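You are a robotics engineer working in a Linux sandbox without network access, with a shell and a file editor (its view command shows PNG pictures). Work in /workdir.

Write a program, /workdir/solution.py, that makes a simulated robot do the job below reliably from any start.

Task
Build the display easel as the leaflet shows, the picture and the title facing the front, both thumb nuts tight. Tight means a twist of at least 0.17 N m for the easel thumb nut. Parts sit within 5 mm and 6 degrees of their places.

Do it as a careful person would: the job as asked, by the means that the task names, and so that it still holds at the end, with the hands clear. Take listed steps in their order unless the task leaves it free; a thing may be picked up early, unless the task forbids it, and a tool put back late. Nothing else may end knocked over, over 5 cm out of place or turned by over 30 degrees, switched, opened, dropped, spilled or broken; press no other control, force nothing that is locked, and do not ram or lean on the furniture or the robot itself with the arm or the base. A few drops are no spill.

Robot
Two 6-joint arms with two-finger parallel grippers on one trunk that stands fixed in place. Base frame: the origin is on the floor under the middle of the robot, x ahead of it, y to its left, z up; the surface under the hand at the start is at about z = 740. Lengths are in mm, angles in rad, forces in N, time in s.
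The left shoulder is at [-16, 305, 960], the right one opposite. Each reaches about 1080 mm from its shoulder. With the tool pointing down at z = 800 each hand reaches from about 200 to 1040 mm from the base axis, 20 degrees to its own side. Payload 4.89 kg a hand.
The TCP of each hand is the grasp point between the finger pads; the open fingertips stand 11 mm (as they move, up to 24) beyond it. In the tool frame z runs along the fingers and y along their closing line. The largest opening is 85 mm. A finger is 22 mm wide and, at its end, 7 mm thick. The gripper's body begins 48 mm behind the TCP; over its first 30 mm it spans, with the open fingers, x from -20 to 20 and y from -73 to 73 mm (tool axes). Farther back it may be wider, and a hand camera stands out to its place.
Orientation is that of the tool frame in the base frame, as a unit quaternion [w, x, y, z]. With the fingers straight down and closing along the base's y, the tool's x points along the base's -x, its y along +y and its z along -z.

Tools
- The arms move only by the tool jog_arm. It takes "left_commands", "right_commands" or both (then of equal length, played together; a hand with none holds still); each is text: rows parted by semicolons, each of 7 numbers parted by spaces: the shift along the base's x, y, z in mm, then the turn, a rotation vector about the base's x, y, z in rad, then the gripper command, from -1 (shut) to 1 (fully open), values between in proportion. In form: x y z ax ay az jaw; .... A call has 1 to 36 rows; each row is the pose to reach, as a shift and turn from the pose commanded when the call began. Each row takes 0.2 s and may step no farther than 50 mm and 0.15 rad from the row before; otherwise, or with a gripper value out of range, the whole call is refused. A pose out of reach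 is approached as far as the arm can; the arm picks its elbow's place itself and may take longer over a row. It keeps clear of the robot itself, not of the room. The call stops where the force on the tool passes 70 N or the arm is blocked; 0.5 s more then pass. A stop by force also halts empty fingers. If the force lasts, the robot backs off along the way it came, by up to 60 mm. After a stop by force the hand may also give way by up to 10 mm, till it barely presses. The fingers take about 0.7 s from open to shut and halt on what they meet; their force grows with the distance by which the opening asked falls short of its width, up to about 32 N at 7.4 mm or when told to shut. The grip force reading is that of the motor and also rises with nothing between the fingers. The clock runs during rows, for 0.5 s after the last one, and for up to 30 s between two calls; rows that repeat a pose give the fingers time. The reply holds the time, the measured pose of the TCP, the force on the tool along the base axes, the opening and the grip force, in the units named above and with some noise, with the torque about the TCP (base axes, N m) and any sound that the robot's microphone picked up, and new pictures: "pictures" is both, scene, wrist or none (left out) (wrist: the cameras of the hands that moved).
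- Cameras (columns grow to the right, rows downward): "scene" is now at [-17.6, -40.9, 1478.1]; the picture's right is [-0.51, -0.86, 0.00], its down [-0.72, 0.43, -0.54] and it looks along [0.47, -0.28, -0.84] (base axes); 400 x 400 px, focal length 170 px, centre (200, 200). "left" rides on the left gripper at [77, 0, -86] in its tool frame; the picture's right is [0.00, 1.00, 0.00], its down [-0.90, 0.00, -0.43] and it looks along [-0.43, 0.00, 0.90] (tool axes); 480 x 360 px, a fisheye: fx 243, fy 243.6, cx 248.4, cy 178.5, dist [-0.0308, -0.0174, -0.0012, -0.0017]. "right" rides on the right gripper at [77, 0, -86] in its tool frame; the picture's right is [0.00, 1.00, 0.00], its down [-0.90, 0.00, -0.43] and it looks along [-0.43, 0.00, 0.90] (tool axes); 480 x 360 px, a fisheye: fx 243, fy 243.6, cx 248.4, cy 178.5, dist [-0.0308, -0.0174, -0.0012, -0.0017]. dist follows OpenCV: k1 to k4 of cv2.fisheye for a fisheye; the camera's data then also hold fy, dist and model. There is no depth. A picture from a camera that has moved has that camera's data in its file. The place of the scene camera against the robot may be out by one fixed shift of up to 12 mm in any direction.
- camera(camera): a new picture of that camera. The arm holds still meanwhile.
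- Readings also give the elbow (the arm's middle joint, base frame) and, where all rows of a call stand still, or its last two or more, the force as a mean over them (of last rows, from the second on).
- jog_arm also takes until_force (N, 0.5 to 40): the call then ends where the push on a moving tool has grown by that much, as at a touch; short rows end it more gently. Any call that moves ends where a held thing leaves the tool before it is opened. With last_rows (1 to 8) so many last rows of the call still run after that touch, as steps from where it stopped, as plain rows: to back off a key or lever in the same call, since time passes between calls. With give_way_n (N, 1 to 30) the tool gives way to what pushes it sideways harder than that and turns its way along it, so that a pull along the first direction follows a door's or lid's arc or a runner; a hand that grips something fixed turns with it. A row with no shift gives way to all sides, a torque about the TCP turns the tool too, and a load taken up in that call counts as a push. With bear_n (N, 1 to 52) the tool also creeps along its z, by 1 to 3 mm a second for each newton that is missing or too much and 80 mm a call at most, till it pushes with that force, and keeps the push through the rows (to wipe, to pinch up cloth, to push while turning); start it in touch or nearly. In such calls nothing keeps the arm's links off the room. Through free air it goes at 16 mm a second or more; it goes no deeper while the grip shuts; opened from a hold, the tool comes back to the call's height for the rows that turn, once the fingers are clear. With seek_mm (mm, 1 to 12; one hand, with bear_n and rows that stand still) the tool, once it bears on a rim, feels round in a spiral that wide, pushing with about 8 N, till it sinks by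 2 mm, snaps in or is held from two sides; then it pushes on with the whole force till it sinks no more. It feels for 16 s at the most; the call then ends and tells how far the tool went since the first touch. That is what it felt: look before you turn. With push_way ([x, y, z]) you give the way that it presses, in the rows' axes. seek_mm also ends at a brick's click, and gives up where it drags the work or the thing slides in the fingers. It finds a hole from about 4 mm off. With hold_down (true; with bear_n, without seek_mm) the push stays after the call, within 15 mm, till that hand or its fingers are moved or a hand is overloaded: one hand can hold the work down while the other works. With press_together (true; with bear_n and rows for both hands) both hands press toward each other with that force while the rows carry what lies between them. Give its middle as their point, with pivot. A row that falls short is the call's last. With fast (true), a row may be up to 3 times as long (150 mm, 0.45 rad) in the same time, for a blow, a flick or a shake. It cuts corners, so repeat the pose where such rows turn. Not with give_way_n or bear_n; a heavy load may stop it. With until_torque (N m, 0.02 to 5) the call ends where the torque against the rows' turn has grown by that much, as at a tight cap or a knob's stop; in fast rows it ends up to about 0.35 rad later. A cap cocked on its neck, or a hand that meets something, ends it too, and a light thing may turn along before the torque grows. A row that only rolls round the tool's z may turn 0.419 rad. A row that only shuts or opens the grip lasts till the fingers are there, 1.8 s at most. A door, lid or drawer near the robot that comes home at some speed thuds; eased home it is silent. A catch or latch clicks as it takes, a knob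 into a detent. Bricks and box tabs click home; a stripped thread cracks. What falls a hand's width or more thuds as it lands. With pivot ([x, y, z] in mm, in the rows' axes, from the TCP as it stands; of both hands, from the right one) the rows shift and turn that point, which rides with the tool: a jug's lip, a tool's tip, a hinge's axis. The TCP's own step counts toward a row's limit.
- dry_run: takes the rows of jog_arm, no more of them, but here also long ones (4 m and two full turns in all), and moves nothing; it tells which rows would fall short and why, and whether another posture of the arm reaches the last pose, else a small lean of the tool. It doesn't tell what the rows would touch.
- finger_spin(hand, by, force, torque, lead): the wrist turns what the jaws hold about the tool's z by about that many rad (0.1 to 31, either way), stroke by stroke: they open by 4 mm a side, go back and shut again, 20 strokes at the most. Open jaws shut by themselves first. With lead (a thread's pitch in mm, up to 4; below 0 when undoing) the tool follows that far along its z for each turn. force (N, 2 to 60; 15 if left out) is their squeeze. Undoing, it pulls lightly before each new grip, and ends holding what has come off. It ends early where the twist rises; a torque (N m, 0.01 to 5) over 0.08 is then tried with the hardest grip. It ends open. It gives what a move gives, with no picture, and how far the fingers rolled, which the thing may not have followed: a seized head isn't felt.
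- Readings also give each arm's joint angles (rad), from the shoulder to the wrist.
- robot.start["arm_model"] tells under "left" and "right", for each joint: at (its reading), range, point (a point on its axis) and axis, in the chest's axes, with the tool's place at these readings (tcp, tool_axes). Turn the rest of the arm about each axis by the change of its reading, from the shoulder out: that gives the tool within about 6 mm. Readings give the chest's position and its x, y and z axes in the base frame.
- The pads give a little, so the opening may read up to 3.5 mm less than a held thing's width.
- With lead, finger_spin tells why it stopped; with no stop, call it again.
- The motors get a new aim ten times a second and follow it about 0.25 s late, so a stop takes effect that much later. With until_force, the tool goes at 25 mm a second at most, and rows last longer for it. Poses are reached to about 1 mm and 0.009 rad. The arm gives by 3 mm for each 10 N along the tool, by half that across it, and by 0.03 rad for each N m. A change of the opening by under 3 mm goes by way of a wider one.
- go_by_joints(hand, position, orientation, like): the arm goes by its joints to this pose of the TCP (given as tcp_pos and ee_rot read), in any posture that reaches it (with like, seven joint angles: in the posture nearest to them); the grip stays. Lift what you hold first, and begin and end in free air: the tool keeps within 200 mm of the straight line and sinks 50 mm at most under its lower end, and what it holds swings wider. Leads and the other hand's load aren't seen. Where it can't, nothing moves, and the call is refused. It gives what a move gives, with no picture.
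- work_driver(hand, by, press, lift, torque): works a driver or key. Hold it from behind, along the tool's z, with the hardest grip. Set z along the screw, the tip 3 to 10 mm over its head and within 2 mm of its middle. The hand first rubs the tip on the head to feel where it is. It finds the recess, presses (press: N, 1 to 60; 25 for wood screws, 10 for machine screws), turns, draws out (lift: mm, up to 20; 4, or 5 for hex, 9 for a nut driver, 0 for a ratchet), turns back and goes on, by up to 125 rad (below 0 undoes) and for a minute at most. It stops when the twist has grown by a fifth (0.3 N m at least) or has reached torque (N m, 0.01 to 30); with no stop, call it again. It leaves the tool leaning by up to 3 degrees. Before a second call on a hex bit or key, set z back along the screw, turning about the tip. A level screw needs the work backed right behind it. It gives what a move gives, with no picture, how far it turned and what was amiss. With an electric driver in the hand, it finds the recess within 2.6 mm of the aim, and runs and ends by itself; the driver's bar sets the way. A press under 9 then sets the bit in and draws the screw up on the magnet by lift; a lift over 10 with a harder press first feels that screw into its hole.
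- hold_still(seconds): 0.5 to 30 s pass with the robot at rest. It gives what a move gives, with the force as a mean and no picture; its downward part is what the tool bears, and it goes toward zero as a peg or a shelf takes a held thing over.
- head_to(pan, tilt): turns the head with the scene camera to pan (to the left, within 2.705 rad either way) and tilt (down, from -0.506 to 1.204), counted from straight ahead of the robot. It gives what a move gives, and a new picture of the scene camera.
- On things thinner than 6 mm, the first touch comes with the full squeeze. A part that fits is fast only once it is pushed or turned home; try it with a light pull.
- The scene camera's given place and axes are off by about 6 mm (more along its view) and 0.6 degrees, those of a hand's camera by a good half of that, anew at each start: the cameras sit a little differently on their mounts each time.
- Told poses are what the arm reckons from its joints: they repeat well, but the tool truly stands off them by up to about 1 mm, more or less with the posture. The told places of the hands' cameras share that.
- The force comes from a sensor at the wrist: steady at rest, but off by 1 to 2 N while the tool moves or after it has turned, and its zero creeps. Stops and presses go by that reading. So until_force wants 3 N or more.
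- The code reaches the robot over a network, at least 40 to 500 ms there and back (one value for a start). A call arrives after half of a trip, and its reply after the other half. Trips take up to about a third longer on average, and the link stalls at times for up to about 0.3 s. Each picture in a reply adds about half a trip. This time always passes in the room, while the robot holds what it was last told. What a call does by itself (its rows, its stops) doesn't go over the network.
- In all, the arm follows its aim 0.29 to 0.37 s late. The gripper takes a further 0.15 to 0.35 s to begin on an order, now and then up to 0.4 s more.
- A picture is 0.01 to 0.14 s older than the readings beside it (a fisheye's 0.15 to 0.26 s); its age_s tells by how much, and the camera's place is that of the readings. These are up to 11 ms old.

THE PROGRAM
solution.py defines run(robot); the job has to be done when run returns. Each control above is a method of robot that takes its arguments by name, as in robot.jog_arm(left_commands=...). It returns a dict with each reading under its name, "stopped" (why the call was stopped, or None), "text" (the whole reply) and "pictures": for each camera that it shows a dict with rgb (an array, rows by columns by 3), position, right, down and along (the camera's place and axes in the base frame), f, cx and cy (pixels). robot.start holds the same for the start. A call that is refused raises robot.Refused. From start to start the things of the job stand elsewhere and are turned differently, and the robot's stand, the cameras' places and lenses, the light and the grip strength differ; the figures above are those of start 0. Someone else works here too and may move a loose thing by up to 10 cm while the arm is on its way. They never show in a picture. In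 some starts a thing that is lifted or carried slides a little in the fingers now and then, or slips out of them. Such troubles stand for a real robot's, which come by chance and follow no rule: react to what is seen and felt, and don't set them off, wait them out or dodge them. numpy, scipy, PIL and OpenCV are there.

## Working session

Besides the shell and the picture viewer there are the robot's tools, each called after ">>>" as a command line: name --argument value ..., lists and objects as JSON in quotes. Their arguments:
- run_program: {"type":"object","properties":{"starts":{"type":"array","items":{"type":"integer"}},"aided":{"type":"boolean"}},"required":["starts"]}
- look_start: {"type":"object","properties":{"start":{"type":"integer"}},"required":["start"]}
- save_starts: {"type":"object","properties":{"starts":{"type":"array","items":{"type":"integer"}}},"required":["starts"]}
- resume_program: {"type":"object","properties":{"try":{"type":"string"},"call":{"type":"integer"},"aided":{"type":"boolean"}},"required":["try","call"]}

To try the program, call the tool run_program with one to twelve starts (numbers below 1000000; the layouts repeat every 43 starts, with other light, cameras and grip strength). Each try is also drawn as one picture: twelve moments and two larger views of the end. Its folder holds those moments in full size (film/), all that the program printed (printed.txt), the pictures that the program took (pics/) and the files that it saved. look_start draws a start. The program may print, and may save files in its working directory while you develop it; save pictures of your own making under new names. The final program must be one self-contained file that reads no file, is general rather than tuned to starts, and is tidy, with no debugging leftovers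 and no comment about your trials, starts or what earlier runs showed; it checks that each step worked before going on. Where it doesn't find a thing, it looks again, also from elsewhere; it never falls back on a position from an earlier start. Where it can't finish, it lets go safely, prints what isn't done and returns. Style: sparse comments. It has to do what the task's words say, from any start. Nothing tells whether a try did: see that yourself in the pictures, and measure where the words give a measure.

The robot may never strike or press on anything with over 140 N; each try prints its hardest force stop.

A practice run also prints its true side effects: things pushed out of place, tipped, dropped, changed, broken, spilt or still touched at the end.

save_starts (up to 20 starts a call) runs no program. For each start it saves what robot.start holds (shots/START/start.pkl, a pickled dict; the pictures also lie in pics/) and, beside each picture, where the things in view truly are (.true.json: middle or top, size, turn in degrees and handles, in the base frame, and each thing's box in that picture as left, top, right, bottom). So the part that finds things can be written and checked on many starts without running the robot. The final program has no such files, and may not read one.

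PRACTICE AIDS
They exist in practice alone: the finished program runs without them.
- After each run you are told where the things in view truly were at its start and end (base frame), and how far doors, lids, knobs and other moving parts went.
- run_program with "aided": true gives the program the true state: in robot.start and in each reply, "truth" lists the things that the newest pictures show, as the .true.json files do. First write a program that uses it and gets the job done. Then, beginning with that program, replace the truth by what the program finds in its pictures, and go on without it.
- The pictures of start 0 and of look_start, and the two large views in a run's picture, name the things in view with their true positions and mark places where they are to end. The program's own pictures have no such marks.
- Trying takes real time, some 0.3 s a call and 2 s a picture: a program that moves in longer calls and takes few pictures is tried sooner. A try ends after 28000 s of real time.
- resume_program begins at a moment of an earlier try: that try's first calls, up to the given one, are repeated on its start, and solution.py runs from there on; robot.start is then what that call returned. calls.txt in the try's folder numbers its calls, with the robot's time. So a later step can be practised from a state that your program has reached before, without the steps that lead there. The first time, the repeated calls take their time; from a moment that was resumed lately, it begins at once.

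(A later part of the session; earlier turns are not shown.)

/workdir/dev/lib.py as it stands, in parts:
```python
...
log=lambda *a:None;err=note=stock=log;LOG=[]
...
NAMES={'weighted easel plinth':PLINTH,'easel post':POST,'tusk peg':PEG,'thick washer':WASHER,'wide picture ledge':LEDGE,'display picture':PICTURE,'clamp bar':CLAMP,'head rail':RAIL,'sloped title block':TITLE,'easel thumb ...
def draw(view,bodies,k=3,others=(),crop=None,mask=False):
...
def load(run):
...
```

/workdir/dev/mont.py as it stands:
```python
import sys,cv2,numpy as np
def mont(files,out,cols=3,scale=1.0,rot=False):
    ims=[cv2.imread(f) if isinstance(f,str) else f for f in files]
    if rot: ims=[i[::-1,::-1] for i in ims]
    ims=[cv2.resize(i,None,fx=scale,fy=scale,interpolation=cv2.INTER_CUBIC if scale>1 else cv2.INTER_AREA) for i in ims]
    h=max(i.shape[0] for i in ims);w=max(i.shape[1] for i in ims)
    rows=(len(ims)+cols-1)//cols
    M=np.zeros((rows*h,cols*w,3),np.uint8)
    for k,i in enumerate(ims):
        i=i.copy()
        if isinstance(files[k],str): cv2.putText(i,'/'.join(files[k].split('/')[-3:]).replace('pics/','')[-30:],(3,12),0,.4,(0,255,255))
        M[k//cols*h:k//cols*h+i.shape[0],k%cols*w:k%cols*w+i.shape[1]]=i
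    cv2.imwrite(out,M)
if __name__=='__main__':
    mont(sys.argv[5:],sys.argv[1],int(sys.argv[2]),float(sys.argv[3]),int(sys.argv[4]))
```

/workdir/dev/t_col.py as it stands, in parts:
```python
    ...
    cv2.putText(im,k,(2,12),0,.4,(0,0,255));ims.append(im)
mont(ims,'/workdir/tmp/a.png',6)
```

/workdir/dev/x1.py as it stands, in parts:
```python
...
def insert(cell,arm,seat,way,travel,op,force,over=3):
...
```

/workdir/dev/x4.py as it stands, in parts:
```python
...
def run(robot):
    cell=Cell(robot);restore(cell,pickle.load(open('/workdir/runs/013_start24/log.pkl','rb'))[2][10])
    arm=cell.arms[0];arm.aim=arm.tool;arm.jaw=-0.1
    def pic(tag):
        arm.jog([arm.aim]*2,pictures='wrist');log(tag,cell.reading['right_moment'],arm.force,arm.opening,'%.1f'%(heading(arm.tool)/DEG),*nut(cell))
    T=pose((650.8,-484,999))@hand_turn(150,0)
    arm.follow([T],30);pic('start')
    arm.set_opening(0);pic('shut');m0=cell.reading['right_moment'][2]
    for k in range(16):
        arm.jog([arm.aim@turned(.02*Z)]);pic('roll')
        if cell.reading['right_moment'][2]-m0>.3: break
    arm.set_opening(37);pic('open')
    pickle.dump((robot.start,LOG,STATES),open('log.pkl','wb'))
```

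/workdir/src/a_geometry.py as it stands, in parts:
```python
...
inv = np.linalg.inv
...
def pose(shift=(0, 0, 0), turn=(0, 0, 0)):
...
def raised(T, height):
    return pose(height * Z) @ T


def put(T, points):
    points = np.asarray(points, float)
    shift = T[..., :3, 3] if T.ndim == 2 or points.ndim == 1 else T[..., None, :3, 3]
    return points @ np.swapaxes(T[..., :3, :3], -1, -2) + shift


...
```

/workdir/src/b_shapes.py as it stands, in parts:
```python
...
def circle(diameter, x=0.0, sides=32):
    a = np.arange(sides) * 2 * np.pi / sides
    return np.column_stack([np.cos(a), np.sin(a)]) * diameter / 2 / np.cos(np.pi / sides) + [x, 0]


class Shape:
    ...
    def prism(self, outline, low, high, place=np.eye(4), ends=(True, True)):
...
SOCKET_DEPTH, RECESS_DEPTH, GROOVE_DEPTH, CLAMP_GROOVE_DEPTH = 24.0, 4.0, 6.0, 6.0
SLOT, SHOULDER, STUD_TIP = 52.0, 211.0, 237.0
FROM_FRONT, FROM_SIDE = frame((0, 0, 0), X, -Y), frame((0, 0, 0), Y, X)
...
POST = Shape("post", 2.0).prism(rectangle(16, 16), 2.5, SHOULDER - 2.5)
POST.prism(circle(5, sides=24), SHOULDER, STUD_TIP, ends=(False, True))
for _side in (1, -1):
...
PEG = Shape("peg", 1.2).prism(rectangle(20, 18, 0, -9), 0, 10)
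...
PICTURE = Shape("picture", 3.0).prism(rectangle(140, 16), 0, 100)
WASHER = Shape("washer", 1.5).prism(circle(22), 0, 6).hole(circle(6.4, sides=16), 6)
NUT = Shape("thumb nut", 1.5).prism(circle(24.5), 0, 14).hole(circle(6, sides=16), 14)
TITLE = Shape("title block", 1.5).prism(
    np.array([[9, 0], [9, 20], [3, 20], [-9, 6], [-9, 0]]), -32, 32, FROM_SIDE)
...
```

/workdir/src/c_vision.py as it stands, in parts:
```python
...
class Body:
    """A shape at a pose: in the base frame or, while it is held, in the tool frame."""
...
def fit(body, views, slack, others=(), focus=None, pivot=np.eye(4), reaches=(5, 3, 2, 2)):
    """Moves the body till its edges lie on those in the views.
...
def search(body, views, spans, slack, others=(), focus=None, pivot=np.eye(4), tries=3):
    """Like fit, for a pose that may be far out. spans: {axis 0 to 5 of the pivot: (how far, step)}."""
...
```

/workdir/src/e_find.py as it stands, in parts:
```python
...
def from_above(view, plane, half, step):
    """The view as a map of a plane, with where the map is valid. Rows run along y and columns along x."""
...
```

```bash
cd /workdir && sed -i 's/SLOT, SHOULDER, STUD_TIP = 52.0, 211.0, 237.0/SLOT, SHOULDER, STUD_TIP = 52.0, 209.0, 237.0/' src/b_shapes.py && cat > tmp/v.py <<'E'
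import sys;sys.path.insert(0,'dev')
from lib import *
st,L,V=load(13)
S=pickle.load(open('runs/013_start24/log.pkl','rb'))[2]
by={x.name:x for x in NAMES.values()}
cam=V[142].camera;cam.mount,cam.gain=S[8]['arms'][0][2:]
ims=[]
for k,sx in((142,1),(143,1),(157,-1),(158,-1),(173,1),(174,1),(190,-1),(191,-1)):
    v=V[k];B=[Body(by[n],raised(T,1.2)) for n,T in S[8]['built']]
    P=search(B[0],[v],{0:(4,2),1:(4,2)},[2,2,0,0,0,.01],B[1:]).T;Pi=inv(P)
    rail=B[-1];rail.T=P@pose((0,10,215));search(rail,[v],{0:(4,1),1:(4,1)},[2,2,.3,0,0,.02],B[:-1])
    nom=np.array([88*sx,10,0]);o=[k,'P',P[:2,3],'rail',(put(Pi@rail.T,(88*sx,0,0))-nom),'%.2f'%rail.match]
    others=[rail]
    if k>170:
        w=search(Body(WASHER,P@pose(nom+[0,0,227])),[v],{0:(3,1),1:(3,1)},[2,2,.1,0,0,0],[Body(POST,P@pose(nom+[0,0,6]))]);o+=['washer',(put(Pi,w.middle)-nom)[:2],'%.2f'%w.match];others.append(w)
    p=fit(Body(POST,P@pose(nom+[0,0,6])),[v],[1,1,.1,0,0,0],others,focus=lambda p:p[:,2]>225,reaches=(3,2,2));o+=['edge',(put(Pi,p.middle)-nom)[:2],'%.2f'%p.match]
    c,_,pts=from_above(v,P@pose(nom+[0,0,240]),(12,12),.1)
    ims.append(np.clip(c/cam.gain,0,255)[::-1,:,::-1].astype(np.uint8).copy());cv2.circle(ims[-1],(120,120),25,(0,255,0))
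    if k<170:
        g=np.clip((c[...,2]-.78*c[...,0])/20,0,1).astype(np.float32);d=np.zeros((61,61),np.float32);cv2.circle(d,(30,30),27,1,-1)
        s=cv2.filter2D(g,-1,cv2.GaussianBlur(d,(0,0),4))[80:161,80:161];o+=['col',(np.array(np.unravel_index(s.argmax(),s.shape))[::-1]-40)/10]
    print(*o)
mont(ims,'tmp/a.png',4)
E
python3 tmp/v.py
```

```text
142 P [ 619.96 -401.63] rail [ -0.88  -1.19 214.95] 0.93 edge [-0.19  0.11] 0.48 col [-0.2 -1. ]
143 P [ 620.06 -401.58] rail [ -1.12  -0.65 214.93] 0.93 edge [0.61 0.28] 0.61 col [-0.6 -2.6]
157 P [ 620.14 -401.75] rail [ -0.95  -1.38 214.88] 0.97 edge [-0.06 -0.22] 0.54 col [-0.7 -1.6]
158 P [ 619.8 -402. ] rail [ -1.23  -0.63 214.85] 0.88 edge [0.22 0.28] 0.61 col [-1.2 -3.6]
173 P [ 619.94 -401.76] rail [ -1.73  -1.29 214.94] 0.75 washer [-0.18 -0.5 ] 0.94 edge [-0.34  0.61] 0.71
174 P [ 619.9  -401.57] rail [ -1.63  -0.97 214.88] 0.83 washer [-0.04 -0.23] 0.70 edge [ 0.5  -0.09] 0.66
190 P [ 620.7  -401.66] rail [ -0.81  -1.53 214.83] 0.93 washer [ 0.02 -1.52] 0.96 edge [-0.51 -0.32] 0.72
191 P [ 619.88 -401.76] rail [ -0.88  -0.78 214.91] 0.79 washer [-0.14 -0.73] 0.78 edge [-0.08  0.02] 0.44
```

View /workdir/tmp/a.png

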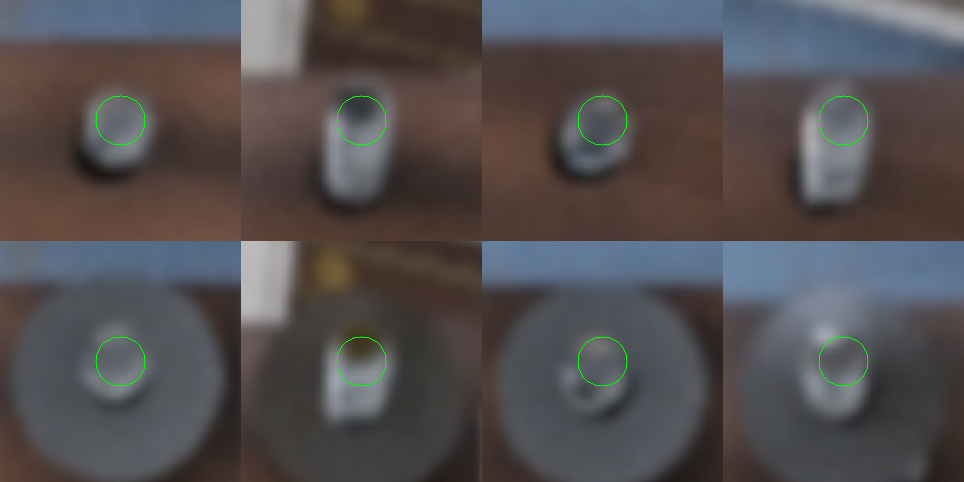

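```bash
cd /workdir && python3 - <<'E'
s=open('src/b_shapes.py').read()
s=s.replace("POST.prism(circle(5, sides=24), SHOULDER, STUD_TIP, ends=(False, True))","POST.prism(circle(6, sides=24), SHOULDER, STUD_TIP, ends=(False, True))")
open('src/b_shapes.py','w').write(s)
E
python3 tmp/v.py | sed 's/.*edge/edge/' | tr '\n' ';'; for r in 010 012 013; do grep -v confirm runs/${r}*/log.txt | sed '/== 7/,$d' | cut -c1-150; done | grep -v -e '^ miss' -e '^ shut' | awk '/^== /{k=$2} k!=1 && k!=3' | head -70
```

```text
edge [-0.21 -0.45] 0.69 col [-0.2 -1. ];edge [0.19 0.56] 0.56 col [-0.6 -2.6];edge [-0.29 -0.76] 0.87 col [-0.7 -1.6];edge [-0.12  0.52] 0.49 col [-1.2 -3.6];edge [-0.23  0.07] 0.67;edge [-0.18 -0.49] 0.73;edge [-0.61 -0.89] 0.69;edge [-0.19  0.14] 0.43;== 0 right post call 6
 lifted #12 r [ 586.  -194.2  802. ] w 15.9 F [-0.4 -0.2 -0.4] M [0.02, -0.05, -0.02]
 inhand [-0.5 -0.2  0.4] [ 0.   0.  -0.1] 0.94 117 true[-1.4 -1.3 -0.8] y0 t0
 plinth [ 619.9 -401.4  754.8] -75.10 0.97 190
 inhand [ 0.  -0.   0.3] [-0.  -0.3  0. ] 0.92 116 true[-1.6 -0.2 -0.7] y0 t0
 plinth [ 619.5 -401.4  755.1] -75.13 0.93 426
 in -0.5 #17 r [ 632.5 -489.4  860.4] w 15.9 F [ 0.1 -0.4  0.2] M [0.02, -0.01, 0.03] stopped in row 16 (right hand): touch
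 at [ 0.4  0.4 -0.9] true[-1.1 -0.5 -0.9] y0 t0
 DONE true[-1.5 -0.2 -0.1] y0 t0 true[-2.1 -0.3 -1.9] y0 t0 true[-2.1 -0.3 -1.9] y0 t0
== 2 right peg call 36
 lifted #42 r [ 392.4 -334.4  801.4] w 20.0 F [-0.2  0.1 -0.6] M [-0.05, -0.02, 0.01]
 inhand [-0.5 -0.2 -0.1] [ 0.  -0.3  0. ] 0.75 46 true[-1.6 -0.8  0.2] y-0 t1
 plinth [ 619.3 -401.3  754.7] -75.02 0.72 290
 inhand [-0.1  0.   0.2] [-0.   0.3 -0. ] 0.58 46 true[-1.5 -0.7  0. ] y-1 t1
 plinth [ 619.6 -401.2  754.6] -75.03 0.72 595
 in -1.7 #47 r [ 624.8 -490.8  819.7] w 20.0 F [-2.2 -0.9 -0.1] M [-0.01, 0.07, 0.0]
 at [-0.1  1.3 -0.5] true[-1.1  1.2 -0.6] y0 t1
 DONE true[-1.3 -0.3  0.4] y0 t0 true[-2.1 -0.3 -1.9] y0 t0 true[-0.7 -0.5 -1.9] y0 t0 true[-1.6 -0.7 -0.6] y0 t3
== 4 ledge call 65
 lifted #71 r [ 505.2 -608.2  799.2] w 44.1 F [ 0.   0.3 -1.5] M [-0.05, -0.04, -0.01]
 inhand [ 0.8 -0.2 -0.2] [-0.  -0.2  0.3] 0.94 249 true[-1.3  0.5  0. ] y0 t1
 plinth [ 619.9 -401.4  754.8] -75.18 0.00 0
 inhand [ 0. -0. -0.] [-0. -0.  0.] 0.92 249 true[-0.7 -0.3  0.3] y0 t1
 plinth [ 619.9 -401.4  754.8] -75.18 0.00 0
 in -1.2 #76 r [ 636.9 -422.3  825.7] w 44.1 F [-0.4 -0.2  3.5] M [-0.01, 0.05, -0.02]
 at [ 0.3  0.8 -0.7] true[-0.7  0.6 -0.5] y0 t0
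 DONE true[-1.6 -0.6  0.2] y0 t0 true[-1.1 -0.5 -1.9] y0 t0 true[-0.7 -0.5 -1.9] y0 t0 true[-0.7  0.6 -0.5] y0 t0
== end call 79
== 5 picture call 79
 lifted #86 r [ 491.5 -121.3  881.4] w 15.9 F [ 0.1  0.  -1.2] M [-0.02, 0.04, -0.01]
 inhand [-0.1 -0.1  0.2] [ 0. -0.  0.] 0.73 65 true[-1.3 -0.6  0.2] y0 t0
 plinth [ 619.1 -400.5  754.1] -75.30 0.88 174
 inhand [ 0.3 -0.   0.2] [0. 0. 0.] 0.46 67 true[-1.4 -0.7  0.8] y0 t0
 plinth [ 619.1 -400.6  753.4] -75.33 0.93 334
 in 8.5 #93 r [ 625.  -382.   918.8] w 15.9 F [-0.3  0.   1.4] M [-0.02, 0.0, -0.01] stopped in row 5 (right hand): touch
 sought #94 r [ 626.5 -383.5  912.6] w 15.9 F [-0.8 -0.1  5.5] M [0.07, -0.03, 0.0] the right tool went since the first touch: [1.5, -1.2, -5.9] stopp
 at [1.5 0.9 2.3] true[0.3 1.2 2.9] y0 t0
 DONE true[-0.6  0.   1.6] y0 t0 true[-1.1 -0.5 -1.9] y0 t0 true[-0.7 -0.5 -1.9] y0 t0 true[0.  0.2 2.9] y0 t0
== 6 clamp bar call 97
TROUBLE the fingers missed the clamp bar
== 6 clamp bar call 97
TROUBLE the fingers missed the clamp bar #103
TROUBLE the clamp bar is not as it was #104
 inhand #109 [ 0.2 -0.2  0.4] -0.0 m0.93 q0.88 s134 | [0.3 0.7] -0.0 q0.88 true[-0.4  1.8  0.8] y0 t0
 inhand #110 [0.1 0.  0.7] -0.1 m0.93 q0.82 s134 | [0.3 1. ] -0.4 q0.85 true[-1.2  0.2  1.7] y0 t0
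 plinth [-4.   0.7 -0. ] -75.24 0.99 51 true[ 3.4 -0.7  1.6] y0 t0
 inhand #111 [-0.  -0.  -0.5] 0.0 m0.93 q0.84 s134 | [-0.  -0.9] -0.1 q0.86 true[-0.4 -0.4  1.1] y0 t0
 plinth [ 4.  -0.6  0. ] -75.28 1.00 103 true[-0.6 -0.   1.6] y0 t0
 in -0.7 #113 r [ 629.8 -398.3  930.6] w 29.9 F [0.2 0.2 2.8] M [0.1, 0.01, 0.01]
 inhand #114 [-0.1  0.1 -0.2] -0.0 m0.98 q0.90 s90 | [-0.2 -0.3] -0.1 q0.90 true[-1.3 -0.2  1.5] y0 t0
 at -0.5 [ 0.3  0.6 -0.6] true[-1.   0.4  0.9] y0 t0
 DONE true[-1.   0.4  0.9] y0 t0 seen [0.7 0.5 0.2] [-0.   0.4 -0. ] 0.98 159
```

```bash
cd /workdir && cat > tmp/v.py <<'E'
import sys;sys.path.insert(0,'dev')
from lib import *
S=pickle.load(open('runs/013_start24/log.pkl','rb'))[2]
ims=[]
for run,k,sh,g in((13,208,TITLE,0),(13,172,NUT,0),(10,42,PEG,0),(12,86,PICTURE,0)):
    st,L,V=load(run);v=V[k];v.camera.mount,v.camera.gain=S[8]['arms'][0][2:]
    b=fit(Body(sh,inv(sh.grips[g].T),True),[v],[.6,.3,.5,.002,.004,.002],pivot=sh.grips[g].T@pose(15*Z),reaches=(3,2,2));print(b.match,b.quality)
    ims.append(draw(v,[b],{TITLE:3,PICTURE:2}.get(sh,6),crop=270))
mont(ims,'tmp/a.png',2)
E
python3 tmp/v.py
```

```text
0.7679068760986882 0.6409831943875838
0.7491548836601107 0.7020398689710402Traceback (most recent call last):
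  File "/workdir/tmp/v.py", line 6, in <module>
    st,L,V=load(run);v=V[k];v.camera.mount,v.camera.gain=S[8]['arms'][0][2:]
                       ~^^^
KeyError: 42
```

View /workdir/tmp/a.png

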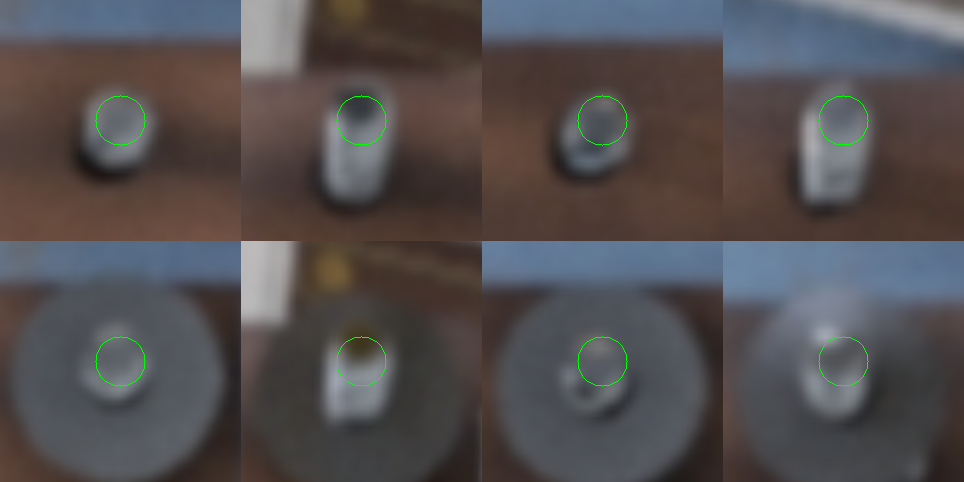

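```bash
cd /workdir && sed -i 's/v=V\[k\];v.camera/v=V[min(j for j in V if isinstance(j,int) and j>=k)];v.camera/' tmp/v.py && python3 tmp/v.py
```

```text
0.7679068760986882 0.6409831943875838
0.7491548836601107 0.7020398689710402
0.7097098116430907 0.5878653226506723
0.6873469127233565 0.577026858142481
```

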